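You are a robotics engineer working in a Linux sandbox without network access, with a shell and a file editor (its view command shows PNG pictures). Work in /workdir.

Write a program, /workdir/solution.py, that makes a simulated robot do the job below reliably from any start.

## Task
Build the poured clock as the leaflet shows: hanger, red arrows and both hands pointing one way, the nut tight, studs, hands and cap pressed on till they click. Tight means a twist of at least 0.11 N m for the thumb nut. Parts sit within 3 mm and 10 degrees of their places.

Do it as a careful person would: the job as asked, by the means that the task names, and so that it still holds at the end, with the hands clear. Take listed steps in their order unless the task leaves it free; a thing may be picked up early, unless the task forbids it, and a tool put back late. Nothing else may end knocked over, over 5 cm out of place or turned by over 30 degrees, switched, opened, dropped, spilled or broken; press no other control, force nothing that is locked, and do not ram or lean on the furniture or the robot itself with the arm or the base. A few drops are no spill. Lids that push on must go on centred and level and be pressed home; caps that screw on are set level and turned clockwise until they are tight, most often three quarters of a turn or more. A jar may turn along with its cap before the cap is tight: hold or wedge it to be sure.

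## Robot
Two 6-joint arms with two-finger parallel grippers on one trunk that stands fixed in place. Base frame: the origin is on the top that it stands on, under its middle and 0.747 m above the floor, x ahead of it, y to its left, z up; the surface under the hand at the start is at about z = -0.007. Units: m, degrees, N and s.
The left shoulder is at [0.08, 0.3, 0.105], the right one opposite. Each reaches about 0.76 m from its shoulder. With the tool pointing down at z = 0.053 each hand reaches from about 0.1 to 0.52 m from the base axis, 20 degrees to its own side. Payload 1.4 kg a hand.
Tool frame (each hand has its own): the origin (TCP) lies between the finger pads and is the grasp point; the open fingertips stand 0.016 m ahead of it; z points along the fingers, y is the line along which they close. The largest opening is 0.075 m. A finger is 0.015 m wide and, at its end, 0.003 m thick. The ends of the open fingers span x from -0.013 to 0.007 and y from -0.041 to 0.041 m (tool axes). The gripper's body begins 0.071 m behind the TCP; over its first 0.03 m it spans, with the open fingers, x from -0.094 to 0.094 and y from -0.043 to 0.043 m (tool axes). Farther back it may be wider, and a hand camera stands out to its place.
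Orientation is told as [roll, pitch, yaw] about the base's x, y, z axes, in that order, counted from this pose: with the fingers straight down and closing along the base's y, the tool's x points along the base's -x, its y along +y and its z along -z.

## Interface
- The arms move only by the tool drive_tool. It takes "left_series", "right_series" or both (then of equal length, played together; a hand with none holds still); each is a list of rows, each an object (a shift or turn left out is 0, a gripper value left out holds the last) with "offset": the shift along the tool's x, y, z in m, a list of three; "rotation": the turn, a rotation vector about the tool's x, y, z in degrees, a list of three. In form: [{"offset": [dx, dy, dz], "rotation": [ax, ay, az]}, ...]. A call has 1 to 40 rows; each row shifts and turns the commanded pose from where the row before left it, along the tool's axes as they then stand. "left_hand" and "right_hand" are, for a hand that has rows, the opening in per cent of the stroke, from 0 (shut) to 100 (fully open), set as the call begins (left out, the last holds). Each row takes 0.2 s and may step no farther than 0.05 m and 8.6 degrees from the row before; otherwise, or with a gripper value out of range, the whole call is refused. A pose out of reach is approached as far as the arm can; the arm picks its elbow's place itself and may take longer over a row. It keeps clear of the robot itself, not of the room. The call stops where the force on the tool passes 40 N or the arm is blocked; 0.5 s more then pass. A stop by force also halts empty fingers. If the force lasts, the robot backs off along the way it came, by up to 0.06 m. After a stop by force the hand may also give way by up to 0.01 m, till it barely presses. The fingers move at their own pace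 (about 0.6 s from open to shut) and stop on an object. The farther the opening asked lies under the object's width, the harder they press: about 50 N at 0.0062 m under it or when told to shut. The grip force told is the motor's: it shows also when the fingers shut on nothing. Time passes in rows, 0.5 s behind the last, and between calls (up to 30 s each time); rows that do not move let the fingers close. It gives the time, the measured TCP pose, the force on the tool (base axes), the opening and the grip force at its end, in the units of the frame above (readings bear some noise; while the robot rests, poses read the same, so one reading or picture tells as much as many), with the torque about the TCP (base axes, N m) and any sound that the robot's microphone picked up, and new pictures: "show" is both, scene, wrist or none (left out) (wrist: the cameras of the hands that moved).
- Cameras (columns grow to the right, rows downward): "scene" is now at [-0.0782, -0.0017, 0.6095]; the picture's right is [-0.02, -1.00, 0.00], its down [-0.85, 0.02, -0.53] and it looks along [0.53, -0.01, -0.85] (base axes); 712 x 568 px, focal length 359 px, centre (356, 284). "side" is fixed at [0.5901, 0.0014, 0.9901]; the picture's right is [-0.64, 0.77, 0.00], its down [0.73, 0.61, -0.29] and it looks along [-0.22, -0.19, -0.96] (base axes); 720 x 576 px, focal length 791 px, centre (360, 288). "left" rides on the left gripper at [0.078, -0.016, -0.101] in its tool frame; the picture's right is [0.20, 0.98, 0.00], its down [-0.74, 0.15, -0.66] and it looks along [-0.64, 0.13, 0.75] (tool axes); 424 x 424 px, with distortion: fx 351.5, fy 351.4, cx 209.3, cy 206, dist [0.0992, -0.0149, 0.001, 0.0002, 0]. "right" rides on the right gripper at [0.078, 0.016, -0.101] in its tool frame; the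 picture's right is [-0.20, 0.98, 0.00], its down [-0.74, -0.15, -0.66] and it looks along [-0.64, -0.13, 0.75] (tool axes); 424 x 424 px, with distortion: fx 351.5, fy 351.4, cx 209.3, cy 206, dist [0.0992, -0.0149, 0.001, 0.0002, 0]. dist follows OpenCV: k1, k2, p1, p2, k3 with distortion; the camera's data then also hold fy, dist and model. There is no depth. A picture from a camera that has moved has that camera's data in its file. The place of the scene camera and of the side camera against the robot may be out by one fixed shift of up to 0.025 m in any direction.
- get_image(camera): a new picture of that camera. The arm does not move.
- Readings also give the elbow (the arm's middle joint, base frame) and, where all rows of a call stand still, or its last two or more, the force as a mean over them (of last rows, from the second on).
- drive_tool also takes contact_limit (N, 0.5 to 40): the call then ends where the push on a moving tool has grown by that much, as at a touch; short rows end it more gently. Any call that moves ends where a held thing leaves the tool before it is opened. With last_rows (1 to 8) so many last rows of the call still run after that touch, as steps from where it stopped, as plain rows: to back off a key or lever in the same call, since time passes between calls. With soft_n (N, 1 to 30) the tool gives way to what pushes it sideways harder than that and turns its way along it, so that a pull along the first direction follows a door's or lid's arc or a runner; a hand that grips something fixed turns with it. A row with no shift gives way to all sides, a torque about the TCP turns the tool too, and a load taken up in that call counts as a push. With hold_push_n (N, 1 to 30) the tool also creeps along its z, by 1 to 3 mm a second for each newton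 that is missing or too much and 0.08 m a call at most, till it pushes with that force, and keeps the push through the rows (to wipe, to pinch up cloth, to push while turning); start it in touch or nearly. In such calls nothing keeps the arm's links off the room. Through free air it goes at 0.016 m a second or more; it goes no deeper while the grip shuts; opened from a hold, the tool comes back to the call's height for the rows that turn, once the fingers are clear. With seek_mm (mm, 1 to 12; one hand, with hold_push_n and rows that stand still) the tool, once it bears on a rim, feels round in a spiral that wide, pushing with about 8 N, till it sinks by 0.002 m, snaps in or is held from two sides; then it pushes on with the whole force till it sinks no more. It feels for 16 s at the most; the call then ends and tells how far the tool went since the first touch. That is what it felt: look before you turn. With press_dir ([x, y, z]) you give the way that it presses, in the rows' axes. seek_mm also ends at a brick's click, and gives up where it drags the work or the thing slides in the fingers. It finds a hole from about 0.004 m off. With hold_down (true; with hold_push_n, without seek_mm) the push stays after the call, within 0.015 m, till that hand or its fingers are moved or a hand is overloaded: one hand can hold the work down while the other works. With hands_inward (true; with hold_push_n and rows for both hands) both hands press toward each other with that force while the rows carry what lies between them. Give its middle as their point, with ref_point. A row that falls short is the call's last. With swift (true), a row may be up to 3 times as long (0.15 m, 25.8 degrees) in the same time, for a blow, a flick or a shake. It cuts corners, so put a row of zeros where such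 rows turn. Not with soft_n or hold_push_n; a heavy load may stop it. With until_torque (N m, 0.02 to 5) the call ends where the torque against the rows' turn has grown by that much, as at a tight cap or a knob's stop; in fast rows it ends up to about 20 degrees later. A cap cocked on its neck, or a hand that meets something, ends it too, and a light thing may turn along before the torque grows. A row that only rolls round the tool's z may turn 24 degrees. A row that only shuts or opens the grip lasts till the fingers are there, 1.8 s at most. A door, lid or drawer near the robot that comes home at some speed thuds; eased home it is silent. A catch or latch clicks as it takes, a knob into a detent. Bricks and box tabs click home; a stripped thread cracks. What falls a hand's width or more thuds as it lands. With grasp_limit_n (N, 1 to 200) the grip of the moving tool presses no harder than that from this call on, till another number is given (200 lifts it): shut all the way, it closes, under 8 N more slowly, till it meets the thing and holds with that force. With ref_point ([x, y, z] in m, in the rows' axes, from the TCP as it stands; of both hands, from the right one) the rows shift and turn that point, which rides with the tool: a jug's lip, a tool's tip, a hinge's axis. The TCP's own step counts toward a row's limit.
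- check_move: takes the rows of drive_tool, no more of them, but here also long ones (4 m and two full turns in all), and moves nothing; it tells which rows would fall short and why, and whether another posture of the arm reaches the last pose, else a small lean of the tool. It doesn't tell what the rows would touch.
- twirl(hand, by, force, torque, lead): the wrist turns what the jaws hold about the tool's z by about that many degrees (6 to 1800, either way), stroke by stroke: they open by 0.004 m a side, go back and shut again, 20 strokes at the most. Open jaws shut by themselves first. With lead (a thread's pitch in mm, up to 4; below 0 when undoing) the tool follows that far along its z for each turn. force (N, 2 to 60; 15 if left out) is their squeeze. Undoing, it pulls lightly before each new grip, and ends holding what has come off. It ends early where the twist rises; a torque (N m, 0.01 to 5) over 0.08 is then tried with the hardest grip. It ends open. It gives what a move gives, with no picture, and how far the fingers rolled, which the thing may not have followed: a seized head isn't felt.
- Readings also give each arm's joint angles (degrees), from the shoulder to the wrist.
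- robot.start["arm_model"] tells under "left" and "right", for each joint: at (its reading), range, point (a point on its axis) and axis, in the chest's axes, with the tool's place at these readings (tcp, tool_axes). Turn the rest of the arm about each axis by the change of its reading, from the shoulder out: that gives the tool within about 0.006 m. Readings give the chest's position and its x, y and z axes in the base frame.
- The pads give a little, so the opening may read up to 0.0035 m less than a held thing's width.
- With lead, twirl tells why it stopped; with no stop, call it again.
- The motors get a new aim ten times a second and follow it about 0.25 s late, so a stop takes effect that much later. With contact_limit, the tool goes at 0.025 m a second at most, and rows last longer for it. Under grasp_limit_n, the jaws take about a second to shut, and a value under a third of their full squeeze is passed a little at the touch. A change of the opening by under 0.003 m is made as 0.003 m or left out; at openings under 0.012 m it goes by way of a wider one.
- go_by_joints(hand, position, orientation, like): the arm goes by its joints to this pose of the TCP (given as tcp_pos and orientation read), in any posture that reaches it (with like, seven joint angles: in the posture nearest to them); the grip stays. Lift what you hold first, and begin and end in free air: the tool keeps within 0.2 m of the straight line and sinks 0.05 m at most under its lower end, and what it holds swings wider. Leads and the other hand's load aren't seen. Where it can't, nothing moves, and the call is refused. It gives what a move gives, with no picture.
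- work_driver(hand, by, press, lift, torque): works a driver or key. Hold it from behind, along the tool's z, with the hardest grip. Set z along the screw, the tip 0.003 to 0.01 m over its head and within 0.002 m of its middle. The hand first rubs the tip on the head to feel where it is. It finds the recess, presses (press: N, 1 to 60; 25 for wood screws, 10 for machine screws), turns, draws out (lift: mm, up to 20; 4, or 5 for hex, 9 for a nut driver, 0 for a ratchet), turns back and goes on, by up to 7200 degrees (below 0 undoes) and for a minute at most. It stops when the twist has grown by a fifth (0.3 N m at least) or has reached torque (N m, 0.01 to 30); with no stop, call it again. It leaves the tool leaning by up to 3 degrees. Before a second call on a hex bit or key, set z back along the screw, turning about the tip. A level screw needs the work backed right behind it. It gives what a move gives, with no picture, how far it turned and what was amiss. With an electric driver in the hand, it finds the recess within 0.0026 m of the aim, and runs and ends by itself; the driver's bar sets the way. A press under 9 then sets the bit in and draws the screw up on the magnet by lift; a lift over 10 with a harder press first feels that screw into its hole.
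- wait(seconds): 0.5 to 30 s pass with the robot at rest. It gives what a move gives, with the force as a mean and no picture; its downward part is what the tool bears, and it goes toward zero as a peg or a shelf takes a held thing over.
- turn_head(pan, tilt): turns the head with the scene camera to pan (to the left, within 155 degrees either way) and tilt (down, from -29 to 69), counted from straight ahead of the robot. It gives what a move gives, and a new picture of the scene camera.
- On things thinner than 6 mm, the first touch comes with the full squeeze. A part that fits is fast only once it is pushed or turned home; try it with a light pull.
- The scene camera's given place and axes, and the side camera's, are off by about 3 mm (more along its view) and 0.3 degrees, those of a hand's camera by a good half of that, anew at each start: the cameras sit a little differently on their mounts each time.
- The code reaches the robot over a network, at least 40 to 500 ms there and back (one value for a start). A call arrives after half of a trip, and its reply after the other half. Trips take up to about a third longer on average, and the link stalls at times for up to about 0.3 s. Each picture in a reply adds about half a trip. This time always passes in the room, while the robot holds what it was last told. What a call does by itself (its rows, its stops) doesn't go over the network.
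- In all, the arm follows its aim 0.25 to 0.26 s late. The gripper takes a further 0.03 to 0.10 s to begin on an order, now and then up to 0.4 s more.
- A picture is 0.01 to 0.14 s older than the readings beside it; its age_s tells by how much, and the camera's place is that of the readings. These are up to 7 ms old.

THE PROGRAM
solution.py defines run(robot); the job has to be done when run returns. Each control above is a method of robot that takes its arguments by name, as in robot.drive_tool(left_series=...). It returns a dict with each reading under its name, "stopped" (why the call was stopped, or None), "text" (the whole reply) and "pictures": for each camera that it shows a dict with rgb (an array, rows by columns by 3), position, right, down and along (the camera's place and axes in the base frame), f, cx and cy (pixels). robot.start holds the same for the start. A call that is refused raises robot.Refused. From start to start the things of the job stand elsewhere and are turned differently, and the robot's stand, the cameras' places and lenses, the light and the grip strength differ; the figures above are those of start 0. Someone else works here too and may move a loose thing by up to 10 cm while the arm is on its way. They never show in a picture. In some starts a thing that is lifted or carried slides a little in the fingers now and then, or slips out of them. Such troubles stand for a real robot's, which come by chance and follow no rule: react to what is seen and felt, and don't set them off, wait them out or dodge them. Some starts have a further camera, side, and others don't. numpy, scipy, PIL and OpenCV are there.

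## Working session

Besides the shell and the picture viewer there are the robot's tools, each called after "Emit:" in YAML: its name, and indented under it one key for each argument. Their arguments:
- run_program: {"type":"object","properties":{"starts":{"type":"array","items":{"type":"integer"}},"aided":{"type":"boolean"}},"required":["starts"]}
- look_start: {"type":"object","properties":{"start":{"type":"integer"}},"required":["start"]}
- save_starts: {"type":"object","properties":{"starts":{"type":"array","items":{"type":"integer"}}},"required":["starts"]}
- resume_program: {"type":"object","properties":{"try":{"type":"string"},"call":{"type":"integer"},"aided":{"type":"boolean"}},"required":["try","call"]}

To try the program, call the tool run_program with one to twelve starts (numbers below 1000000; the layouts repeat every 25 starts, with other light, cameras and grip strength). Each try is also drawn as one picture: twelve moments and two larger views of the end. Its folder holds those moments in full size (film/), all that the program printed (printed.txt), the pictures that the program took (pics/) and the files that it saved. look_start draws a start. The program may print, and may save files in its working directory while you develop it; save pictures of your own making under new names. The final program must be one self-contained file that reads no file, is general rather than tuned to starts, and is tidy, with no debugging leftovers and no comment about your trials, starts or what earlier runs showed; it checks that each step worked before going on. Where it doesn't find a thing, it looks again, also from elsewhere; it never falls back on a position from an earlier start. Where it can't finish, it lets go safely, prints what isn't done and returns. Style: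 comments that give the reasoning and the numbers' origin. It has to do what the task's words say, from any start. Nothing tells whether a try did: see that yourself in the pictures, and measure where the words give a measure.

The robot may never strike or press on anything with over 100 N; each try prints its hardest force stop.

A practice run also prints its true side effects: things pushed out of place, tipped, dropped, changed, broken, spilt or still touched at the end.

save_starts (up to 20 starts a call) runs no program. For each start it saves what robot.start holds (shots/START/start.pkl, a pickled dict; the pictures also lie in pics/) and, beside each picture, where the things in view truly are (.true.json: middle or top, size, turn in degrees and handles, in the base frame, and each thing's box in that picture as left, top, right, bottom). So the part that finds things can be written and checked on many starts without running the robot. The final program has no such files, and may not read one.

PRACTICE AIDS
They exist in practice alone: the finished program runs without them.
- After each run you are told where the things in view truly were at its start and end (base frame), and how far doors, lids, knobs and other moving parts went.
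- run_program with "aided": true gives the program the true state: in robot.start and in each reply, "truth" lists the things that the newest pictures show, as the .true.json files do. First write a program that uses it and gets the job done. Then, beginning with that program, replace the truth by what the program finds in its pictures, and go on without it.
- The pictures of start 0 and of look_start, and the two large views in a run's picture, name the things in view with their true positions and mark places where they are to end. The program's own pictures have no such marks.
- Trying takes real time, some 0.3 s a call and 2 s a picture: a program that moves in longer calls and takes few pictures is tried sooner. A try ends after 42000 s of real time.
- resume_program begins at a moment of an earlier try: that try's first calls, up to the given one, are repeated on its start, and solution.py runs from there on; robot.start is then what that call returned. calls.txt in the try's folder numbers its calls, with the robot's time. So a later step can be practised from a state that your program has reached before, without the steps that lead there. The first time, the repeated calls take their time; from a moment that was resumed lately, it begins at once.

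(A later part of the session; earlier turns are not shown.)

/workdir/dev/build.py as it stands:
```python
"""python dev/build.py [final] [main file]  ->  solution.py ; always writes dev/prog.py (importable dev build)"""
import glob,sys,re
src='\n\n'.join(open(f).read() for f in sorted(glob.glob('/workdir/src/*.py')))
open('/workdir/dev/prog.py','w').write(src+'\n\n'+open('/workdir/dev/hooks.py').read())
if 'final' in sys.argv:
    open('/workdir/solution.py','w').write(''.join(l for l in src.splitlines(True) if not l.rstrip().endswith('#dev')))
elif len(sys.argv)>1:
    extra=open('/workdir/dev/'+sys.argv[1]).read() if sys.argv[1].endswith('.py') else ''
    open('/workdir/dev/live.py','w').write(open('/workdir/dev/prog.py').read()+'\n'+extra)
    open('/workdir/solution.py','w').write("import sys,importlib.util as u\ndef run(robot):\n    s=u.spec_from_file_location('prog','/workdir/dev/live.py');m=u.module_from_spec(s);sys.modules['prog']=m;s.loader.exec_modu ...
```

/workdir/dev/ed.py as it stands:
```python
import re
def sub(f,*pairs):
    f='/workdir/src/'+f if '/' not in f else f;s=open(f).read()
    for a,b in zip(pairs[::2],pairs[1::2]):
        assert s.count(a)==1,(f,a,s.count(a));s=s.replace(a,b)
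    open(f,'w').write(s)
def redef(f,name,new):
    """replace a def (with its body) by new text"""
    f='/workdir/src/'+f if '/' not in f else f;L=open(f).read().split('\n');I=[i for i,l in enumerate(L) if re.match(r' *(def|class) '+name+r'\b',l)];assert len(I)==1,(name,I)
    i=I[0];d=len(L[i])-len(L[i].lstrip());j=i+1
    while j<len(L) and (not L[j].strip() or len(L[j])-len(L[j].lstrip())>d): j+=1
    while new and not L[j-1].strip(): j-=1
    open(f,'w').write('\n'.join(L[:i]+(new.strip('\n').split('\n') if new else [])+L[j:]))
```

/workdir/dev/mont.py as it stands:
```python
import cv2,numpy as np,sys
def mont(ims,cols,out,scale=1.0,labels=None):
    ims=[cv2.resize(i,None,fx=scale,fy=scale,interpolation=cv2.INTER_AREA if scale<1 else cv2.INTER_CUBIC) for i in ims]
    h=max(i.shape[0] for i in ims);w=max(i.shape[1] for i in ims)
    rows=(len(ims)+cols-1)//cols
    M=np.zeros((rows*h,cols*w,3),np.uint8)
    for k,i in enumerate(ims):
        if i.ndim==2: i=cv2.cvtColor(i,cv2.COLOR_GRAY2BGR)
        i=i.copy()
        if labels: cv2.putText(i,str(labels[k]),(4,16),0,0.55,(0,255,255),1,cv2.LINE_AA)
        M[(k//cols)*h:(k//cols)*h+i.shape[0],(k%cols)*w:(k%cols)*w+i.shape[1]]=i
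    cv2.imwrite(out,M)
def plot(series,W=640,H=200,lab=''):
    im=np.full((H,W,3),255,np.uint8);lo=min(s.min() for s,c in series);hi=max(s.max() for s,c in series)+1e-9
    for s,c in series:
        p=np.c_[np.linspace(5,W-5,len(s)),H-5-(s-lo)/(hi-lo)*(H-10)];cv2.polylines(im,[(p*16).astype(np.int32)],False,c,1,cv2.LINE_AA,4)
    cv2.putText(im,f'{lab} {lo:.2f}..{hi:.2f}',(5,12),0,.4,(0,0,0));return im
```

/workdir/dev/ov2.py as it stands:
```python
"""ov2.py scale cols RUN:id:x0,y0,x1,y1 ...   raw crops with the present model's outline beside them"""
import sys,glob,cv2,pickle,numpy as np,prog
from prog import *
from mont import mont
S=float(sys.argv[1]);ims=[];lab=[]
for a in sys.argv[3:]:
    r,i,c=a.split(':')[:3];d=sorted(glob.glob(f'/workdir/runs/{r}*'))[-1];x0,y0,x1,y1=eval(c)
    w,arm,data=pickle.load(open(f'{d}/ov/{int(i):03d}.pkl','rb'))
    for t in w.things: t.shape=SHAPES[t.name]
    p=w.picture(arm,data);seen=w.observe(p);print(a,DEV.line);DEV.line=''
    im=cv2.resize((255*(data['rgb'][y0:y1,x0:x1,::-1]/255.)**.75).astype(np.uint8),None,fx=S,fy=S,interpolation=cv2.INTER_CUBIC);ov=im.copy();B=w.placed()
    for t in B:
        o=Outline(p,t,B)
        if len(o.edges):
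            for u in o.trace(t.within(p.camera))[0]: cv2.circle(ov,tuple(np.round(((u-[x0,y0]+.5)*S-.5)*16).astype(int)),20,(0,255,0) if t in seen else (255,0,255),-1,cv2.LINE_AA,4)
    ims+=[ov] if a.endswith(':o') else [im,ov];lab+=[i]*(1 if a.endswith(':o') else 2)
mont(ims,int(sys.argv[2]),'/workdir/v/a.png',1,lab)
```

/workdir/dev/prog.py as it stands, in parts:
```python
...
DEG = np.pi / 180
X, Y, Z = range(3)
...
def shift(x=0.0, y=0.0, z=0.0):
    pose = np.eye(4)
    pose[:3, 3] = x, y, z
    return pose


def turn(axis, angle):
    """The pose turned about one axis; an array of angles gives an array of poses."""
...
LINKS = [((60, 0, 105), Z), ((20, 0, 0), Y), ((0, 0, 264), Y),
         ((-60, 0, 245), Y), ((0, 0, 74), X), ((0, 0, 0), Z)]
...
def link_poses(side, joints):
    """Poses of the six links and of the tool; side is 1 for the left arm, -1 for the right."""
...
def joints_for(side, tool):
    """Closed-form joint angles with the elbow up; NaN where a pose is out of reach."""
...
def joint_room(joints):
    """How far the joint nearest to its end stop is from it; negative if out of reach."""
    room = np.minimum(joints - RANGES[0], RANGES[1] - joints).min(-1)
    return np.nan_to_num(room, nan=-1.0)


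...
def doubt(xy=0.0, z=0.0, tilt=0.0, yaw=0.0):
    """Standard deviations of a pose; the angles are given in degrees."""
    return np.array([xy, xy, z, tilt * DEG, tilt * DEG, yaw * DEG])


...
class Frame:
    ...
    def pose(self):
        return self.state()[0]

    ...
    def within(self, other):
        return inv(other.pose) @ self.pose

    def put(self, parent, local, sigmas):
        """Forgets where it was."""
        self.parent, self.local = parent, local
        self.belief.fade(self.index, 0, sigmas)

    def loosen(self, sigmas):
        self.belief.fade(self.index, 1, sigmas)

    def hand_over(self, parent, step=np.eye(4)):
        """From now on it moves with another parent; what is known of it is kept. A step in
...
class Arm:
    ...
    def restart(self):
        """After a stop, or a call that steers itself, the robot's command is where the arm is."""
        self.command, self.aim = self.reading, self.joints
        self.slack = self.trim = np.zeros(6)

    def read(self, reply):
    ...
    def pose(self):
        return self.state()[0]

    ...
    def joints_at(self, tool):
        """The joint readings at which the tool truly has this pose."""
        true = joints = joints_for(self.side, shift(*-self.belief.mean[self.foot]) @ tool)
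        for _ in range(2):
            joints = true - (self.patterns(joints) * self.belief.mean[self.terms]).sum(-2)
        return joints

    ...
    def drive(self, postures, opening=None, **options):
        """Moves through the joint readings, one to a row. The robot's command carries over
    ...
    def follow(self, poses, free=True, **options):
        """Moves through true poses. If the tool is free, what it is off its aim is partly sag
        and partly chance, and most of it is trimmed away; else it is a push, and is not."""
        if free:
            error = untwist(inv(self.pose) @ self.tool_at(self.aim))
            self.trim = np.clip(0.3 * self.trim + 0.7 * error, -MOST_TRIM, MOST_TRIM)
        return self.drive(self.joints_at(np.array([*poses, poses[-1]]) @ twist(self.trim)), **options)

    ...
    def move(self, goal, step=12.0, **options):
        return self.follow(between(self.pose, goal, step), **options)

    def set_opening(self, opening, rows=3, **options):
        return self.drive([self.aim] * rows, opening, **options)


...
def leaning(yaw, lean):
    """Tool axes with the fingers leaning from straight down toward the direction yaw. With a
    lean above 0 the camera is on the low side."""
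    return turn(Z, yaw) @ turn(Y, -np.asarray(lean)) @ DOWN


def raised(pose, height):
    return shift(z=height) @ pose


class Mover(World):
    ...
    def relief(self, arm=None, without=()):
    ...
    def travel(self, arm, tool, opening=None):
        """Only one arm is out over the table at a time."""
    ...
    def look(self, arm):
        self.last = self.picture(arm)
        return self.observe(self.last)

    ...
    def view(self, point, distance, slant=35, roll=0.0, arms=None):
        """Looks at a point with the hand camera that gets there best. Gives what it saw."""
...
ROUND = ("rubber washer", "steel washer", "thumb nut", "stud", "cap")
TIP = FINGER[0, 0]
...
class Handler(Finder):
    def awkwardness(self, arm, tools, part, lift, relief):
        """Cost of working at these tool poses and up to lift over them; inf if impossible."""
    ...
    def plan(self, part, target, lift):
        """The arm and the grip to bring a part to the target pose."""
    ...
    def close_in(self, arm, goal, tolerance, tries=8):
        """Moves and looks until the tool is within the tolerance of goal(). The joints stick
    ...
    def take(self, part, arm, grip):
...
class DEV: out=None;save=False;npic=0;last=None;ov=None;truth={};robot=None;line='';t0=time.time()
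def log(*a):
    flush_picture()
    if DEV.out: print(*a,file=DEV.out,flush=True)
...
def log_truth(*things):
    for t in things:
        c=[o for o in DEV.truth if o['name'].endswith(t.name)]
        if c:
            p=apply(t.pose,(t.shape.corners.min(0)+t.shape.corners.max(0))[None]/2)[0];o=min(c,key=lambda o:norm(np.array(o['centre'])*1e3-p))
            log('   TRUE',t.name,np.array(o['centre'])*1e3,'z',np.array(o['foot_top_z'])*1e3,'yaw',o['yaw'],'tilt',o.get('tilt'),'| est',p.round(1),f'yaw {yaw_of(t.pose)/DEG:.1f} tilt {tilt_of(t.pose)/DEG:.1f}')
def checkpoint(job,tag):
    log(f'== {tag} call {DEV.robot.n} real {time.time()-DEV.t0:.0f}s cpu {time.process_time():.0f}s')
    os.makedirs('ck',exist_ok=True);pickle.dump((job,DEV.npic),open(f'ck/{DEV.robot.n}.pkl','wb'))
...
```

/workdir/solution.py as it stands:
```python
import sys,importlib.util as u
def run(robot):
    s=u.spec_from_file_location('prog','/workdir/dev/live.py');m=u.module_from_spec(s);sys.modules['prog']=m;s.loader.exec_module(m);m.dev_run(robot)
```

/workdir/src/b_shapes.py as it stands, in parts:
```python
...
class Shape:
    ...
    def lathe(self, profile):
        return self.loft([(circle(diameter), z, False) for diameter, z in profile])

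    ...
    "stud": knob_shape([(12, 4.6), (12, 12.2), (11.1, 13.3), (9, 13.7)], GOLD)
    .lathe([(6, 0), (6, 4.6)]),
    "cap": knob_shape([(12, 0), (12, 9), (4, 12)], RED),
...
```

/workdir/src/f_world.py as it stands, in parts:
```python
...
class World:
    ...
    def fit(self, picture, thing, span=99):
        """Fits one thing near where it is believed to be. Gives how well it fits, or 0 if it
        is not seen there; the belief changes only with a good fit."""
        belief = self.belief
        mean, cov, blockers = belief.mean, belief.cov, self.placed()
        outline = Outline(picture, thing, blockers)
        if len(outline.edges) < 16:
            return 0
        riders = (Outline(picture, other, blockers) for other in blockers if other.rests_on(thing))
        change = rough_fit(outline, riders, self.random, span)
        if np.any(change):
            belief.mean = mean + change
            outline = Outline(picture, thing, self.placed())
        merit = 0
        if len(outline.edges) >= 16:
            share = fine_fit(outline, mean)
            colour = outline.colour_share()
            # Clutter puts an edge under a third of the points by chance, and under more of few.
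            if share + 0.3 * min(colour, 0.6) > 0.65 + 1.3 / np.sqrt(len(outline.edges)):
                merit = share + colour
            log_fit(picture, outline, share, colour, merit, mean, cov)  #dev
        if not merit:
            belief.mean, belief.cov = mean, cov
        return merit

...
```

```bash
cd /workdir; dev/L '022*' '.' '^end' 140 | grep -v '^ miss\|^ p[0-9]\|op 3[0-9]' | sed 's/| est.*//; s/ at \[[^]]*\]//' | awk '/TRUE|Tz/{printf "%s", $0; next}{printf "\n%s", $0}' | sed 's/TRUE//g; s/\(dial\|holder\) \[[^]]*\] z \[[^]]*\]/\1/g; s/tilt 0//g' | tail -60
```

```text
-10 ..............############......................###########.............
-5 ............##############......................##############..........
0 ...######################........................#####################..
5 #########################........................#######################
10 ########################.........................#######################
15 ########################..........................######################
20 #######################............................#####################
25 ######################..............................####################
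30 #####################................................###################
35 ####################..................................##################
 c259 r 3r lag [0.4 0.1 -2.4] F [-1 0 0] op 20.4  Tz -0.01 h [1.29 0.66 33.47] lag6 -0.09
 c260 r 8r lag [1.1 -0.3 0.7] F [-1 -1 0] op 20.4  Tz -0.01 h [1.34 0.67 33.37] lag6 0.41  thumb nut [336 54 45] z [41 50] yaw 145.0 tilt 1   dial yaw 160.0    holder yaw 177.0  
 c262 r 8r lag [1.9 0 0 ] F [0 -2 -1] op 20.4  Tz 0.05 h [1.29 0.51 32.74] lag6 0.48  thumb nut [336 54 46] z [41 50] yaw 96.0 tilt 1   dial yaw 160.0 tilt 1   holder yaw 177.0  
 c264 r 8r lag [1.2 -1.2 0.5] F [-0 0 1] op 20.4  Tz 0.04 h [1.28 0.48 32.61] lag6 0.45  thumb nut [336 54 45] z [41 50] yaw 48.0 tilt 1   dial yaw 160.0 tilt 1   holder yaw 177.0  
 c266 r 8r lag [1.7 -0.9 -1.5] F [-1 -1 0] op 20.4  Tz 0.03 h [1.31 0.52 32.78] lag6 0.48  thumb nut [335 55 45] z [41 49] yaw -2.0 tilt 1   dial yaw 160.0    holder yaw 177.0  
 c268 r 6r lag [0.9 -0.3 -1.6] F [-4 -4 0] op 20.4  Tz 0.0 h [1.41 0.55 32.73] lag6 0.13  thumb nut [336 55 45] z [41 49] yaw -37.0 tilt 1   dial yaw 160.0    holder yaw 177.0  
== stroke call 271 real 44s cpu 3s
 c277 r 3r lag [2 0.2 0.8] F [-2 -2 -0] op 20.4  Tz -0.02 h [1.25 0.46 32.77] lag6 -0.03
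 c278 r 8r lag [2.4 -0.9 1.4] F [-1 -1 -0] op 20.4  Tz 0.03 h [1.37 0.51 32.75] lag6 0.27  thumb nut [336 55 45] z [41 49] yaw -80.0 tilt 1   dial yaw 160.0 tilt 1   holder yaw 177.0  
 c280 r 8r lag [2.3 -1.7 0.8] F [0 -2 0] op 20.4  Tz 0.03 h [1.43 0.37 32.37] lag6 0.31  thumb nut [336 55 45] z [41 49] yaw -129.0 tilt 1   dial yaw 160.0 tilt 1   holder yaw 177.0  
 c282 r 8r lag [1.7 -1.6 1.3] F [-1 -2 -0] op 20.4  Tz 0.03 h [1.44 0.26 32.29] lag6 0.32  thumb nut [336 55 45] z [41 49] yaw -178.0 tilt 1   dial yaw 160.0 tilt 1   holder yaw 177.0  
 c284 r 8r lag [0.4 -1.1 -0.7] F [-1 -1 0] op 20.4  Tz 0.01 h [1.27 0.09 32.4 ] lag6 0.46  thumb nut [336 55 44] z [40 49] yaw 133.0    dial yaw 160.0    holder yaw 177.0  
 c286 r 6r lag [1 0.5 -0.6] F [-3 -4 -0] op 20.4  Tz 0.04 h [1.18 0.08 32.22] lag6 0.18  thumb nut [336 55 44] z [40 48] yaw 97.0    dial yaw 160.0    holder yaw 177.0  
== stroke call 289 real 85s cpu 5s
 c295 r 3r lag [1.5 -0.6 -1.2] F [-2 -1 -0] op 20.4  Tz 0.0 h [1.19 0.24 32.08] lag6 0.01
 c296 r 8r lag [0.8 -0.3 -0.6] F [1 1 1] op 20.4  Tz 0.03 h [1.32 0.29 31.72] lag6 0.28  thumb nut [336 54 44] z [40 48] yaw 53.0 tilt 1   dial yaw 159.0    holder yaw 177.0  
 c298 r 8r lag [1.8 -1 -1.1] F [0 -0 -1] op 20.4  Tz 0.02 h [1.32 0.3 31.5 ] lag6 0.49  thumb nut [336 55 44] z [40 49] yaw 4.0 tilt 1   dial yaw 159.0 tilt 1   holder yaw 177.0  
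 c300 r 8r lag [1.2 -0.4 0.3] F [-1 -1 1] op 20.4  Tz 0.0 h [1.32 0.4 31.49] lag6 0.49  thumb nut [336 55 44] z [40 48] yaw -45.0 tilt 1   dial yaw 158.0    holder yaw 177.0  
 c302 r 8r lag [1.9 -0.6 -2.6] F [-1 -2 0] op 20.2  Tz 0.02 h [1.31 0.39 31.68] lag6 0.14  thumb nut [336 55 44] z [40 48] yaw -94.0    dial yaw 158.0    holder yaw 177.0  
 c304 r 6r lag [0.9 0.6 -2.8] F [0 0 0] op 20.2  Tz 0.05 h [1.27 0.39 31.76] lag6 0.3  thumb nut [336 55 44] z [39 48] yaw -129.0    dial yaw 158.0    holder yaw 177.0  
== stroke call 307 real 129s cpu 6s
 c315 r 3r lag [0.9 0.5 -1.3] F [0 2 1] op 20.4  Tz 0.03 h [1.12 0.36 31.57] lag6 0.08
 c316 r 8r lag [1.6 0.1 -0.5] F [2 2 0] op 20.4  Tz 0.01 h [1.02 0.33 31.56] lag6 0.32  thumb nut [336 55 44] z [39 48] yaw -173.0    dial yaw 157.0    holder yaw 177.0  
 c318 r 8r lag [2.4 -0.8 -0.8] F [-0 -1 0] op 20.4  Tz 0.03 h [1.13 0.24 30.88] lag6 0.26  thumb nut [336 55 44] z [40 48] yaw 138.0 tilt 1   dial yaw 157.0 tilt 1   holder yaw 177.0  
 c320 r 8r lag [0.5 -3.1 -0.6] F [0 0 -1] op 20.4  Tz 0.03 h [1.16 0.06 30.68] lag6 0.17  thumb nut [336 55 43] z [39 47] yaw 90.0    dial yaw 157.0    holder yaw 177.0  
 c322 r 8r lag [1.3 -1.2 0.5] F [-1 -1 0] op 20.4  Tz 0.03 h [1.23 0.12 31.24] lag6 0.05  thumb nut [336 55 43] z [39 47] yaw 41.0    dial yaw 158.0    holder yaw 177.0  
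 c324 r 6r lag [-0.3 -0.2 -3 ] F [1 0 1] op 20.4  Tz 0.02 h [1.09 0.1 31.16] lag6 0.19  thumb nut [336 55 43] z [39 47] yaw 6.0    dial yaw 157.0    holder yaw 177.0  
== stroke call 327 real 176s cpu 8s
 c333 r 3r lag [1.3 0.2 -2.1] F [0 2 1] op 20.2  Tz -0.02 h [0.94 -0.05 30.99] lag6 -0.37
 c334 r 8r lag [1.7 -0.4 -1.3] F [1 2 0] op 20.2  Tz 0.02 h [0.85 -0.07 30.08] lag6 0.17  thumb nut [337 55 43] z [39 47] yaw -37.0    dial yaw 156.0    holder yaw 177.0  
 c336 r 8r lag [2.1 -0.8 -1.7] F [-0 -0 1] op 20.2  Tz 0.07 h [0.51 0.13 31.54] lag6 0.3  thumb nut [336 55 43] z [39 47] yaw -86.0 tilt 1   dial yaw 156.0 tilt 1   holder yaw 177.0  
 c338 r 8r lag [1.5 -1.2 -2.9] F [-0 -1 0] op 20.2  Tz 0.0 h [0.49 0.12 31.64] lag6 0.34  thumb nut [336 55 43] z [39 47] yaw -135.0 tilt 1   dial yaw 156.0    holder yaw 177.0  
 c340 r 8r lag [0.9 -1.4 -3.3] F [-1 -1 0] op 20.2  Tz 0.02 h [0.58 0.19 30.52] lag6 0.36  thumb nut [336 55 42] z [38 46] yaw 176.0    dial yaw 156.0    holder yaw 177.0  
 c342 r 6r lag [0.4 -0.2 -3.4] F [-1 -2 0] op 20.2  Tz 0.03 h [0.65 0.19 30.72] lag6 0.3  thumb nut [336 55 42] z [38 46] yaw 141.0    dial yaw 156.0    holder yaw 177.0  
== stroke call 345 real 220s cpu 10s
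 c353 r 3r lag [-0.6 -0.3 -4 ] F [1 0 1] op 20.8  Tz 0.0 h [0.5 0.36 30.31] lag6 -0.15
 c354 r 8r lag [0.6 0.3 -0.9] F [1 2 2] op 20.4  Tz 0.02 h [0.53 0.38 30.33] lag6 0.33  thumb nut [336 55 42] z [38 46] yaw 97.0 tilt 1   dial yaw 156.0    holder yaw 177.0  
 c356 r 8r lag [2 -0.2 -0.7] F [-1 -2 -0] op 20.4  Tz 0.05 h [0.42 0.44 31.13] lag6 0.17  thumb nut [336 55 42] z [38 46] yaw 49.0    dial yaw 156.0    holder yaw 177.0  
 c358 r 8r lag [1.2 -2.4 -1.1] F [1 -0 1] op 20.4  Tz 0.04 h [0.44 0.23 30.86] lag6 0.13  thumb nut [336 55 42] z [38 46] yaw 0.0    dial yaw 156.0    holder yaw 177.0  
 c360 r 8r lag [1.3 -2 -0.2] F [1 0 1] op 20.4  Tz 0.05 h [0.57 0.34 29.64] lag6 0.11  thumb nut [336 55 42] z [38 46] yaw -49.0    dial yaw 156.0    holder yaw 177.0  
 c362 r 6r lag [0.4 -0.4 -3.1] F [-1 -1 0] op 20.4  Tz 0.05 h [0.57 0.35 29.79] lag6 0.32  thumb nut [336 55 42] z [38 46] yaw -84.0 tilt 1   dial yaw 156.0 tilt 1   holder yaw 177.0  
== stroke call 365 real 267s cpu 12s
 c371 r 3r lag [1.4 0.4 -1.2] F [-1 -1 0] op 20.2  Tz 0.02 h [0.62 0.18 29.57] lag6 -0.17
 c372 r 8r lag [1.9 -0.9 -4.5] F [1 1 4] op 20.2  Tz 0.02 h [0.64 0.2 28.91] lag6 0.34  thumb nut [336 55 42] z [37 46] yaw -126.0    dial yaw 156.0    holder yaw 177.0  
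 c374 r 8r lag [2.4 -1.4 -4 ] F [0 2 3] op 20.2  Tz 0.06 h [0.34 0.36 30.47] lag6 0.38  thumb nut [336 55 42] z [38 46] yaw -175.0 tilt 1   dial yaw 156.0 tilt 1   holder yaw 177.0  
 c376 r 8r lag [1.1 -2.5 -1.3] F [1 -0 0] op 20.2  Tz 0.04 h [0.34 0.2 30.32] lag6 0.11  thumb nut [336 55 42] z [37 46] yaw 136.0 tilt 1   dial yaw 156.0 tilt 1   holder yaw 177.0  
 c378 r 8r lag [0.2 -3.1 -1.6] F [1 1 1] op 20.2  Tz 0.05 h [0.55 0.37 28.77] lag6 0.3  thumb nut [336 55 41] z [37 46] yaw 87.0 tilt 1   dial yaw 156.0 tilt 1   holder yaw 177.0  
 c380 r 6r lag [-0.6 -1.5 -2.2] F [-1 -1 0] op 20.2  Tz 0.04 h [0.75 0.4 28.89] lag6 0.2  thumb nut [336 55 41] z [37 46] yaw 51.0 tilt 1   dial yaw 156.0 tilt 1   holder yaw 177.0  
== stroke call 383 real 313s cpu 14s
end 383 calls 178 pictures real 313s cpu 14s
```

```bash
cd /workdir/dev; export OMP_NUM_THREADS=1; cat > m5.py <<'E'
def main(robot,j):
    K=j.kit;H,M,D,N=K['holder'],K['movement'],K['dial'],K['thumb nut'];a=j.arms[1]
    def rep(r): log('    Tz',r[a.name+'_wrist_torque'][2],'h',N.within(M)[2,3].round(1),'lag6',((joints_for(a.side,a.command)-a.joints)/DEG)[5].round(2),f'{time.time()-DEV.t0:.0f}s')
    def tool(yaw,z,lean): return shift(*M.pose[:3,3])@shift(z=z)@leaning(yaw,lean)@shift(-1.5,0,-TIP)
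    lean=10*DEG
    for s in range(4):
        z=N.within(M)[2,3]+2.5;y=np.arctan2(-a.pose[1,0],-a.pose[0,0]);Y=y+np.arange(0,300,16)*DEG;n=np.argmin(joint_room(a.joints_at(tool(Y,z,lean)))>2*DEG);Y=Y[:max(n,1)];y=Y[-1]
        a.follow(tool(Y,z,lean),swift=True);a.move(tool(y,z,lean))
        r=a.set_opening(0);rep(r);Y=y-np.arange(5,300,5)*DEG;n=np.argmin(joint_room(a.joints_at(tool(Y,z,lean)))>2*DEG)
        for h in range(0,n,4):
            r=a.follow(tool(Y[h:min(h+4,n)],z-5,lean),False);rep(r)
            if h%16==12 or abs(r[a.name+'_wrist_torque'][2])>.08: j.look(a);log_truth(N,D,H)
            if abs(r[a.name+'_wrist_torque'][2])>.35: a.set_opening(34);a.restart();a.move(raised(a.pose,50));j.look(a);log_truth(N,D,H);checkpoint(j,'tight');return
        a.set_opening(34);N.loosen(doubt(.1,1,.2,0));j.look(a);checkpoint(j,'stroke')
E
echo "022_start7 383" > resume.txt; python build.py m5.py
```

```text
(no output)
```

Emit:
resume_program:
  try: "022_start7"
  call: 383
  aided: true

```text
start 7: the program ran to its end; ended at 662 s after 57 calls; force stops 0; side effects: none; picture: runs/023_start7/film.png
truly, at the start (base frame, m): clock holder middle [0.336, 0.043, 0.012], turned 177.0 degrees; clock movement middle [0.144, 0.11, 0.024], turned -157.0 degrees; steel hanger middle [0.378, -0.145, 0.014], turned -87.0 degrees; rubber washer middle [0.24, -0.152, 0.015], turned -177.0 degrees; poured dial middle [0.278, 0.254, 0.033], turned -174.0 degrees; steel washer middle [0.242, -0.202, 0.015], turned -177.0 degrees; thumb nut middle [0.245, -0.252, 0.018], turned -177.0 degrees; hour stud middle [0.177, -0.104, 0.003], turned -33.0 degrees; hour stud middle [0.191, -0.219, 0.003], turned 3.0 degrees; hour stud middle [0.474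, -0.099, 0.003], turned -26.0 degrees; hour stud middle [0.248, -0.332, 0.003], turned -30.0 degrees; hour hand middle [0.399, -0.209, 0.017], turned 93.0 degrees; minute hand middle [0.388, -0.259, 0.017], turned 93.0 degrees; red cap middle [0.144, -0.146, 0.002], turned -157.0 degrees; parts board middle [0.328, -0.208, 0.008], turned -87.0 degrees; leaflet middle [0.612, 0.135, 0.128], turned -92.0 degrees
truly, at the end (base frame, m): clock holder middle [0.336, 0.043, 0.012], turned 177.0 degrees; clock movement middle [0.336, 0.055, 0.036], turned 176.0 degrees; poured dial middle [0.337, 0.056, 0.031], turned -172.0 degrees; steel washer middle [0.336, 0.056, 0.035], turned -129.0 degrees; thumb nut middle [0.336, 0.055, 0.039], turned 163.0 degrees; hour stud middle [0.177, -0.104, 0.003], turned -33.0 degrees; hour stud middle [0.191, -0.219, 0.003], turned 3.0 degrees; hour stud middle [0.474, -0.099, 0.003], turned -26.0 degrees; hour stud middle [0.248, -0.332, 0.003], turned -30.0 degrees; red cap middle [0.144, -0.146, 0.002], turned -157.0 degrees; wooden puck middle [0.278, 0.254, 0.013], turned 146.0 degrees; parts board middle [0.327, -0.208, 0.008], turned -87.0 degrees; leaflet middle [0.612, 0.135, 0.128], turned -92.0 degrees
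```

```bash
cd /workdir; dev/L '023*' '.' '^end' 190 | grep -v '^ miss\|^ p[0-9]' | sed 's/| est.*//; s/ at \[[^]]*\]//' | awk '/TRUE|Tz/{printf "%s", $0; next}{printf "\n%s", $0}' | sed 's/TRUE//g; s/\(dial\|holder\) \[[^]]*\] z \[[^]]*\]/\1/g; s/tilt 0//g' | tail -42
```

```text
 c392 r 5r lag [3.5 0.5 -5.1] F [-2 -1 2] op 20.2  Tz 0.03 h 29.2 lag6 0.14 34s
 c393 r 5r lag [2.5 -1.7 -5.2] F [2 2 2] op 20.2  Tz 0.05 h 29.2 lag6 0.19 39s
 c394 r 5r lag [1.6 -1.5 -5.1] F [0 2 4] op 20.2  Tz 0.04 h 29.2 lag6 0.33 43s
 c395 r 5r lag [1.2 -1.6 -5 ] F [-2 -2 1] op 20.2  Tz 0.04 h 29.2 lag6 0.4 48s  thumb nut [336 55 41] z [37 45] yaw -108.0    dial yaw 160.0    holder yaw 177.0  
 c397 r 5r lag [1 -1.5 -5 ] F [-1 0 2] op 20.2  Tz 0.05 h 29.2 lag6 0.53 54s
 c398 r 5r lag [1 -1.3 -5.1] F [1 -0 1] op 20.2  Tz 0.06 h 29.2 lag6 0.45 58s
 c399 r 5r lag [-0.4 -0.9 -5.8] F [0 -0 1] op 20.2  Tz 0.03 h 29.2 lag6 0.62 63s
 c400 r 2r lag [-0.5 -0.8 -6.1] F [-1 -2 1] op 20.2  Tz 0.07 h 29.2 lag6 0.28 66s  thumb nut [336 55 41] z [37 45] yaw -174.0 tilt 1   dial yaw 160.0 tilt 1   holder yaw 177.0  
 c402 r 3r lag [-1 -0.8 -5.4] F [2 1 2] op 34.2 
== stroke call 403 real 71s cpu 2s
 c404 r 16r lag [2.1 -1.7 0.1] F [-2 -2 1] op 34.2 {'swift': True} 
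 c405 r 2r lag [1.5 -1.4 -1.6] F [-0 -0 0] op 34.2 
 c406 r 3r lag [1.3 -0.9 -1.5] F [-0 0 1] op 20.6  Tz 0.05 h 27.5 lag6 -0.25 86s
 c407 r 5r lag [1.4 -0.5 -6.7] F [2 2 2] op 20.4  Tz 0.06 h 27.5 lag6 0.06 92s
 c408 r 5r lag [1.6 -0.2 -4.7] F [1 1 1] op 20.4  Tz 0.02 h 27.5 lag6 0.16 99s
 c409 r 5r lag [2.3 -0.3 -4.8] F [-0 -1 0] op 20.4  Tz 0.02 h 27.5 lag6 0.13 104s
 c410 r 5r lag [2.3 -0.7 -4.5] F [0 0 1] op 20.4  Tz 0.05 h 27.5 lag6 0.34 110s  thumb nut [336 55 40] z [36 44] yaw 107.0    dial yaw -176.0    holder yaw 177.0  
 c412 r 5r lag [2.3 -0.9 -4.2] F [-1 -1 2] op 20.4  Tz 0.07 h 27.5 lag6 0.06 118s
 c413 r 5r lag [1.3 -2.1 -4.2] F [-0 -1 2] op 20.4  Tz 0.05 h 27.5 lag6 0.3 123s
 c414 r 5r lag [1.4 -1.4 -3 ] F [-3 -4 0] op 20.4  Tz 0.0 h 27.5 lag6 0.19 128s
 c415 r 5r lag [2.1 -0.5 -2.2] F [-0 -2 0] op 20.4  Tz 0.03 h 27.5 lag6 0.26 133s  thumb nut [336 55 40] z [36 44] yaw 27.0 tilt 1   dial yaw -176.0 tilt 1   holder yaw 177.0  
 c417 r 5r lag [2 -0.8 -3.2] F [-1 -1 1] op 20.4  Tz 0.03 h 27.5 lag6 0.32 142s
 c418 r 5r lag [1.3 -0.8 -5.8] F [-1 -1 1] op 20.4  Tz 0.04 h 27.5 lag6 0.31 148s
 c419 r 5r lag [0.4 -0.3 -5.8] F [-1 -1 2] op 20.4  Tz 0.01 h 27.5 lag6 0.43 154s
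 c420 r 2r lag [0.7 -0.4 -5.7] F [-2 -2 2] op 20.4  Tz 0.05 h 27.5 lag6 0.22 158s  thumb nut [336 55 40] z [36 44] yaw -39.0 tilt 1   dial yaw -176.0 tilt 1   holder yaw 177.0  
 c422 r 3r lag [0.2 0.3 -4.8] F [-1 -1 -0] op 34.4 
== stroke call 423 real 167s cpu 3s
 c424 r 16r lag [0.4 -0.6 -1.4] F [-1 -1 0] op 34.4 {'swift': True} 
 c425 r 2r lag [0.3 -0.6 -1.3] F [-0 0 -0] op 34.4 
 c426 r 3r lag [0.6 -0.5 -1.3] F [0 0 0] op 20.4  Tz 0.01 h 28.0 lag6 -0.36 182s
 c427 r 5r lag [0.5 -0.9 -6.3] F [-2 -2 -0] op 20.4  Tz 0.06 h 28.0 lag6 0.18 187s
 c428 r 5r lag [0.9 -1.1 -6.4] F [-0 -1 1] op 20.4  Tz 0.02 h 28.0 lag6 0.25 193s
 c429 r 5r lag [1.3 -1.4 -6 ] F [-1 -0 1] op 20.4  Tz 0.03 h 28.0 lag6 0.41 199s
 c430 r 5r lag [1 -1.2 -6.1] F [-1 -1 0] op 20.4  Tz 0.03 h 28.0 lag6 0.31 203s  thumb nut [336 55 39] z [35 43] yaw -120.0    dial yaw -171.0    holder yaw 177.0  
 c432 r 5r lag [0.6 -0.7 -7.2] F [1 4 3] op 20.4  Tz 0.06 h 27.3 lag6 0.41 210s
 c433 r 5r lag [0.7 -0.5 -6.8] F [-0 -1 2] op 20.4  Tz 0.07 h 27.3 lag6 0.99 215s
 c434 r 5r lag [1 -0.2 -7.5] F [0 -1 2] op 20.4  Tz 0.22 h 27.3 lag6 1.63 219s  thumb nut [336 55 39] z [35 43] yaw -178.0    dial yaw -172.0    holder yaw 177.0  
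 c436 r 5r lag [1.3 -0 -7.3] F [-3 -5 0] op 20.4  Tz 0.55 h 27.2 lag6 3.14 225s  thumb nut [336 55 39] z [35 43] yaw 163.0    dial yaw -172.0    holder yaw 177.0  
 c438 r 3r lag [1.4 -1.4 -5.7] F [-0 -1 0] op 34.2 
 c439 r 6r lag [0 1.2 2.9] F [-3 -3 -2] op 34.2   thumb nut [336 55 39] z [35 43] yaw 163.0    dial yaw -172.0    holder yaw 177.0  
== tight call 440 real 235s cpu 4s
end 440 calls 190 pictures real 235s cpu 4s
```

```bash
cd /workdir/dev; export OMP_NUM_THREADS=1; cat > m6.py <<'E'
KP=np.array([80,80,80,10,10,10])*1e3
def press(a,point,forces,q0=None):
    q0=a.joints if q0 is None else q0;L=link_poses(a.side,q0)
    ax=np.array([l[:3,x] for l,(_,x) in zip(L,LINKS)]);p=(L[6]@inv(a.pose)@[*point,1])[:3];dn=L[6][:3,:3]@-a.pose[2,:3]
    per=np.cross(ax,p-np.array(L)[:6,:3,3])@dn/KP
    return a.drive([q0+per*f for f in forces])
def bring(j,p,seat0,hover):
    if isinstance(p.parent,Arm): arm=p.parent
    else: arm,grip=j.plan(p,seat0(),hover+15);j.take(p,arm,grip);log_truth(p);checkpoint(j,'held '+p.name)
    spin=np.eye(4)
    if p.name in ROUND:
        A=np.arange(0,360,5)*DEG;spin=turn(Z,A[j.awkwardness(arm,seat0()@shift(z=5)@turn(Z,A)@inv(p.within(arm)),p,hover+15,j.relief(arm)).argmin()])
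    goal=lambda h:raised(seat0()@spin,h)@inv(p.within(arm))
    j.travel(arm,goal(hover+14));j.look(arm);return arm,goal
def main(robot,j):
    K=j.kit;H,M,D,N=K['holder'],K['movement'],K['dial'],K['thumb nut']
    if DEV.robot.n==440:
        for t in(K['steel washer'],N): t.put(M,shift(z=26.2 if t is not N else 27.6),doubt(.2,.2,.1))
        pos=M.pose[:3,3];H.put(j.table,shift(*pos[:2])@turn(Z,177*DEG),doubt(2,.1,.1,2));M.put(H,shift(z=12),doubt(.4,.1,.1,1));D.put(M,shift(z=21.2)@turn(Z,12*DEG),doubt(.3,.1,.2,4))
        for a in j.arms: j.view(D.pose[:3,3],270,arms=[a])
        log_truth(H,D)
    for k,p in enumerate(j.studs):
        if p.parent is D: continue
        local=turn(Z,k*np.pi/2)@shift(0,60,.4);seat=lambda:D.pose@local
        a,goal=bring(j,p,seat,8)
        def rep(): j.look(a);log('   off',(p.pose-seat())[:3,3]);log_truth(p)
        j.close_in(a,lambda:goal(6.5),(.4,.4,1.2));rep();checkpoint(j,'hover')
        a.move(goal(1),1.5);rep()
        if (p.pose-seat())[2,3]>4: 
            a.move(goal(5),1.5,free=False);a.set_opening(15);p.loosen(doubt(1,2,4));rep();a.set_opening(0);p.loosen(doubt(1,1,4));rep()
        q0=a.joints;f0=0
        for f in(3,8,14,20,26,32):
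            r=press(a,p.pose[:3,3],np.linspace(f0,f,4),q0);f0=f;p.loosen(doubt(.2,.5,1));rep();log_truth(D)
            if 'click' in r['text']: log(r['text'][-300:]);break
        press(a,p.pose[:3,3],np.linspace(f0,0,6),q0);a.held=None;p.hand_over(D);a.set_opening(24);a.move(raised(a.pose,40),8,free=False);rep();checkpoint(j,'stud')
E
echo "023_start7 440" > resume.txt; python build.py m6.py; cat > S <<'E'
#!/bin/bash
/workdir/dev/L "$1*" "${2:-.}" "${3:-^end}" 200 | grep -v '^ miss\|^ p[0-9]' | sed 's/| est.*//; s/ at \[[^]]*\]//' | awk '/TRUE|Tz|^ off/{printf "%s", $0; next}{printf "\n%s", $0}' | sed 's/TRUE//g; s/\(dial\|holder\) \[[^]]*\] z \[[^]]*\]/\1/g; s/tilt 0//g; s/\.0 / /g; s/  */ /g'
E
chmod +x S
```

```text
(no output)
```

Emit:
resume_program:
  try: "023_start7"
  call: 440
  aided: true

```text
start 7: the program ran to its end; ended at 732 s after 53 calls; force stops 0; side effects: clock stud2 is still touched; picture: runs/024_start7/film.png
truly, at the start (base frame, m): clock holder middle [0.336, 0.043, 0.012], turned 177.0 degrees; clock movement middle [0.144, 0.11, 0.024], turned -157.0 degrees; steel hanger middle [0.378, -0.145, 0.014], turned -87.0 degrees; rubber washer middle [0.24, -0.152, 0.015], turned -177.0 degrees; poured dial middle [0.278, 0.254, 0.033], turned -174.0 degrees; steel washer middle [0.242, -0.202, 0.015], turned -177.0 degrees; thumb nut middle [0.245, -0.252, 0.018], turned -177.0 degrees; hour stud middle [0.177, -0.104, 0.003], turned -33.0 degrees; hour stud middle [0.191, -0.219, 0.003], turned 3.0 degrees; hour stud middle [0.474, -0.099, 0.003], turned -26.0 degrees; hour stud middle [0.248, -0.332, 0.003], turned -30.0 degrees; hour hand middle [0.399, -0.209, 0.017], turned 93.0 degrees; minute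 hand middle [0.388, -0.259, 0.017], turned 93.0 degrees; red cap middle [0.144, -0.146, 0.002], turned -157.0 degrees; parts board middle [0.328, -0.208, 0.008], turned -87.0 degrees; leaflet middle [0.612, 0.135, 0.128], turned -92.0 degrees
truly, at the end (base frame, m): clock holder middle [0.336, 0.043, 0.012], turned 177.0 degrees; clock movement middle [0.336, 0.055, 0.036], turned 177.0 degrees; poured dial middle [0.337, 0.055, 0.031], turned -171.0 degrees; thumb nut middle [0.336, 0.055, 0.039], turned 165.0 degrees; hour stud middle [0.177, -0.104, 0.003], turned -33.0 degrees; hour stud middle [0.191, -0.219, 0.003], turned 3.0 degrees; hour stud middle [0.474, -0.098, 0.028], turned -26.0 degrees; hour stud middle [0.346, -0.004, 0.036], turned 28.0 degrees; hour hand middle [0.399, -0.209, 0.017], turned 93.0 degrees; minute hand middle [0.388, -0.259, 0.017], turned 93.0 degrees; red cap middle [0.144, -0.146, 0.002], turned -157.0 degrees; parts board middle [0.327, -0.208, 0.008], turned -87.0 degrees; leaflet middle [0.612, 0.135, 0.128], turned -92.0 degrees; wooden puck middle [0.278, 0.254, 0.013], turned 146.0 degrees
Traceback (most recent call last):
  File "/workdir/dev/live.py", line 1530, in dev_run
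    try: main(DEV.robot,job)
         ~~~~^^^^^^^^^^^^^^^
  File "/workdir/dev/live.py", line 1560, in main
    a,goal=bring(j,p,seat,8)
           ~~~~~^^^^^^^^^^^^
  File "/workdir/dev/live.py", line 1544, in bring
    else: arm,grip=j.plan(p,seat0(),hover+15);j.take(p,arm,grip);log_truth(p);checkpoint(j,'held '+p.name)
                                              ~~~~~~^^^^^^^^^^^^
  File "/workdir/dev/live.py", line 1446, in take
    raise Trouble(f"the {part.name} is not in the fingers")
prog.Trouble: the stud is not in the fingers
```

```bash
cd /workdir; dev/S 024 | tail -100
```

```text
 c441 r 14r lag [0.1 -1.2 0.7] F [-0 2 -2] op 34.2 
 c442 l 11r lag [-2.2 -0.8 -4.4] F [-0 0 0] op 74.8 
 c444 l 10r lag [2 0.3 0.3] F [0 -1 -2] op 74.8 
 c445 r 13r lag [-2.1 2.1 0.6] F [-1 -2 -2] op 74.8 holder yaw 177 dial yaw -172 
plan stud 1 8 26 0.059274949204587236 [3 260] [19 19]
 c447 r 12r lag [4.1 -1.8 2.3] F [1 0 -0] op 34.8 
 c449 r 3r lag [3.2 0.1 1.2] F [-0 0 0] op 22.6 
 c451 r 2r lag [2.5 0.7 0.9] F [-0 1 2] op 22.6 
 c453 r 3r lag [3 0.7 1.5] F [0 -1 -0] op 10.8 
 c454 r 7r lag [4.9 -0.3 6.1] F [-0 -0 -1] op 10.6 
 in hand [0.21 -0.33 0.79 -0.16 -0.89 0.08] stud [247 -332 29] z [22 37] yaw -29 tilt 2 
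== held stud call 455 real 16s cpu 2s
 c456 r 12r lag [0.4 2.4 3.5] F [-2 -2 -1] op 10.6 
 c458 r 3r lag [-0.4 1.2 2.2] F [-0 -0 0] op 10.6 
 c460 r 2r lag [-1.5 3.1 5.5] F [-1 -1 -2] op 10.6 
 c462 r 2r lag [-1.5 3.1 4 ] F [-1 -2 1] op 10.6 off [0.46 -0.26 7.6 ] stud [345 -4 44] z [37 51] yaw 28 tilt 2 
== hover call 464 real 26s cpu 4s
 c465 r 6r lag [-1.4 1.5 2.7] F [-1 -2 1] op 10.6 off [0.38 0.22 0.5 ] stud [345 -3 37] z [30 44] yaw 28 tilt 2 
 c467 r 4r lag [-0.4 -1.1 -9.7] F [-1 -1 5] op 10.6 off [0.38 0.15 0.15] stud [345 -4 37] z [30 44] yaw 27 tilt 2 dial yaw -172 
 c469 r 4r lag [-0.9 -2.8 -22.3] F [-1 -1 11] op 10.6 off [0.49 0.1 0.05] stud [345 -4 37] z [30 44] yaw 27 tilt 1 dial yaw -172 
 c471 r 4r lag [-2 -5 -37.2] F [-0 -1 15] op 10.6 off [0.51 0.04 -0.23] stud [345 -4 37] z [30 44] yaw 27 tilt 1 dial yaw -172 tilt 1 
 c473 r 4r lag [-4.1 -8.3 -51.2] F [-2 -1 21] op 10.6 {'heard': 'snap'} off [0.57 0.15 -1.18] stud [345 -4 36] z [29 43] yaw 27 tilt 1 dial yaw -172 tilt 1 
 c475 r 4r lag [-4.9 -9.9 -64.7] F [-1 0 26] op 10.6 off [0.51 0.15 -1.21] stud [345 -4 36] z [29 43] yaw 27 tilt 1 dial yaw -172 tilt 1 
 c477 r 4r lag [-6.8 -13 -75.7] F [1 0 30] op 10.6 off [1.84 0.32 -4.72] stud [345 -4 36] z [29 43] yaw 27 tilt 1 dial yaw -172 tilt 1 
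 c479 r 6r lag [-0 1.4 4.4] F [1 1 2] op 10.6 
 c480 r 3r lag [-0.1 1.4 3.7] F [1 1 1] op 23.6 
 c481 r 7r lag [-1.5 2.2 4.1] F [-1 -2 -1] op 23.6 off [0.94 -0.04 0.66] stud [346 -4 36] z [29 43] yaw 28 
== stud call 482 real 86s cpu 5s
plan stud 1 11 30 0.45556942293256303 [19 204] [19 17]
 c483 r 6r lag [0.6 2.8 6.7] F [2 1 0] op 34.6 
 c485 r 3r lag [-0.4 4.8 1.5] F [0 1 1] op 22.6 
 c487 r 2r lag [0.2 4.5 2.8] F [0 0 0] op 22.6 
 c489 r 2r lag [1 5.2 5.6] F [-2 -0 -1] op 22.6 
 c491 r 3r lag [1.1 4.9 5.6] F [-1 -1 -0] op 10.4 
 c492 r 7r lag [0.7 4.7 11.8] F [0 -1 -0] op 10.4 
Traceback (most recent call last):
 File "/workdir/dev/live.py", line 1530, in dev_run
 try: main(DEV.robot,job)
 ~~~~^^^^^^^^^^^^^^^
 File "/workdir/dev/live.py", line 1560, in main
 a,goal=bring(j,p,seat,8)
 ~~~~~^^^^^^^^^^^^
 File "/workdir/dev/live.py", line 1544, in bring
 else: arm,grip=j.plan(p,seat0(),hover+15);j.take(p,arm,grip);log_truth(p);checkpoint(j,'held '+p.name)
 ~~~~~~^^^^^^^^^^^^
 File "/workdir/dev/live.py", line 1446, in take
 raise Trouble(f"the {part.name} is not in the fingers")
prog.Trouble: the stud is not in the fingers

end 493 calls 214 pictures real 94s cpu 6s
```

```bash
cd /workdir/dev; export OMP_NUM_THREADS=1; grep ' p[0-9]*:' ../runs/024*/log.txt | cut -c1-150 | sed -n '3,11p;19,25p'; python ov2.py 4 4 024:196:165,120,265,230:o 024:200:165,120,265,230:o 024:213:165,120,265,230:o 024:214:165,120,265,230:o >/dev/null
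```

```text
   p193:  boar(140 0.89 0.8 m2.4) minu(65 0.91 0.9 m0.8) stud(38 0.97 1.0 m2.3)
   p194:  boar(156 0.90 0.8 m1.4) minu(45 0.93 0.9 m0.7) stud(42 0.95 1.0 m1.3)
   p195:  boar(140 0.86 0.8 m1.3) stud(44 0.93 1.0 m1.8) minu!(31 0.87 -0.1 m1.1)
   p196:  boar(198 0.92 0.9 m1.2) minu(84 0.95 0.9 m0.6) stud(22 1.00 0.9 m0.9)
   p197:  dial(177 0.89 1.0 m1.2) hold(88 0.90 0.8 m1.0) thum(84 0.88 0.9 m0.6) move(40 0.88 0.5 m0.9) stud(23 0.96 0.9 m0.8)
   p198:  dial(133 0.91 0.9 m1.0) hold(93 0.87 0.9 m1.1) thum(86 0.91 0.9 m0.3) move(38 0.84 0.5 m0.7) stud(23 0.91 0.9 m0.5)
   p199:  dial(134 0.91 0.9 m0.7) hold(94 0.90 0.9 m0.6) thum(85 0.93 0.9 m0.3) move(39 0.87 0.5 m0.4) stud(23 0.96 0.9 m0.4)
   p200:  dial(148 0.89 0.9 m0.9) hold(94 0.90 0.8 m0.6) thum(84 0.93 0.9 m0.1) move(43 0.88 0.5 m0.5) stud(23 1.00 0.9 m0.4)
   p201:  dial(147 0.90 0.9 m0.3) hold(95 0.89 0.8 m0.3) thum(83 0.95 0.9 m0.1) move(44 0.89 0.5 m0.3) stud(24 1.00 0.9 m0.4)
   p209:  dial!(191 0.50 1.0 m1.7) thum(84 0.94 0.9 m0.5) hold(71 0.85 0.9 m2.5) stud(37 0.86 1.0 m1.6) move(32 0.94 0.5 m0.2)
   p210:  stud(46 0.96 1.0 m1.1)
   p211:  stud(48 0.96 1.0 m2.2)
   p212:  stud(51 0.84 1.0 m1.4) boar(18 1.00 0.7 m1.2)
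   p213:  stud(52 0.83 1.0 m0.7) boar(17 1.00 0.7 m0.7)
   p214:  stud!(30 0.70 1.0 m0.5)
```

View /workdir/v/a.png

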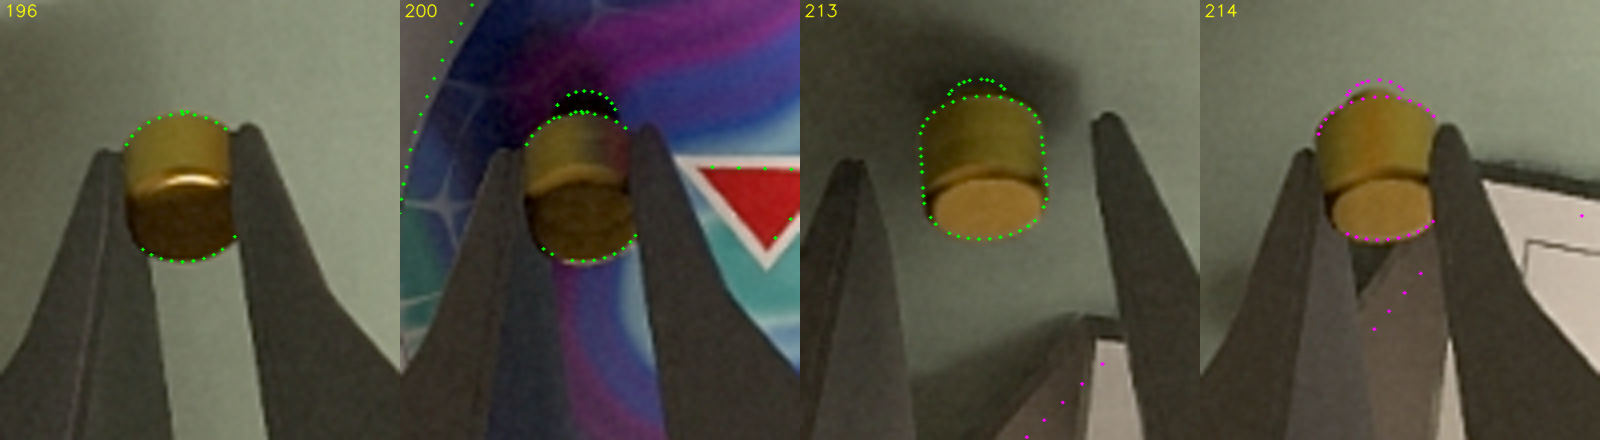

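```bash
cd /workdir/dev; export OMP_NUM_THREADS=1; PYTHONPATH=. python - <<'E'
from ed import *
sub('b_shapes.py','.lathe([(6, 0), (6, 4.6)])','.lathe([(3.5, 0), (6, 1.8), (6, 4.6)])')
sub('f_world.py','''            if share + 0.3 * min(colour, 0.6) > 0.65 + 1.3 / np.sqrt(len(outline.edges)):''',
'''            needed = 0.65 + 1.3 / np.sqrt(len(outline.edges))
            if share + 0.3 * min(colour, 0.6) > needed - 0.12 * isinstance(thing.parent, Arm):''')
s=open('m6.py').read();s=s[:s.index('    for k,p in enumerate(j.studs)')]+'''
    todo=[(p,D,turn(Z,k*np.pi/2)@shift(0,60,.4),[4.6]) for k,p in enumerate(j.studs)]+[(K['hour hand'],M,shift(z=39),[18,13.2,6.4]),(K['minute hand'],M,shift(z=45.4),[11.6,6.8]),(K['cap'],M,shift(z=52.2),[4.8])]
    for p,base,local,ledges in todo:
        if p.parent is base: continue
        seat=lambda:base.pose@local
        a,goal=bring(j,p,seat,ledges[0]+3)
        def rep(): j.look(a);log('   off',(p.pose-seat())[:3,3]);log_truth(p)
        for l in ledges[:-1]: j.close_in(a,lambda:goal(l+2),(.8,.8,1.2));rep()
        l=ledges[-1]
        for t in range(4):
            j.close_in(a,lambda:goal(l+2),(.4,.4,1.2));rep();checkpoint(j,'hover '+p.name)
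            a.move(goal(0),1.5);rep()
            if (p.pose-seat())[2,3]<l-1.5: break
        else: return
        q0=a.joints;f0=0
        for f in(4,12,19,26,32):
            r=press(a,p.pose[:3,3],np.linspace(f0,f,4),q0);f0=f
            if f==4: rep()
            if r.get('heard'): break
        press(a,p.pose[:3,3],np.linspace(f0,0,5),q0);a.held=None;p.hand_over(base);p.loosen(doubt(.5,1.5,2,1));a.set_opening(26);a.move(raised(a.pose,40),8,free=False);rep();checkpoint(j,'put '+p.name)
'''
open('m6.py','w').write(s)
E
echo "024_start7 482" > resume.txt; python build.py m6.py
```

```text
(no output)
```

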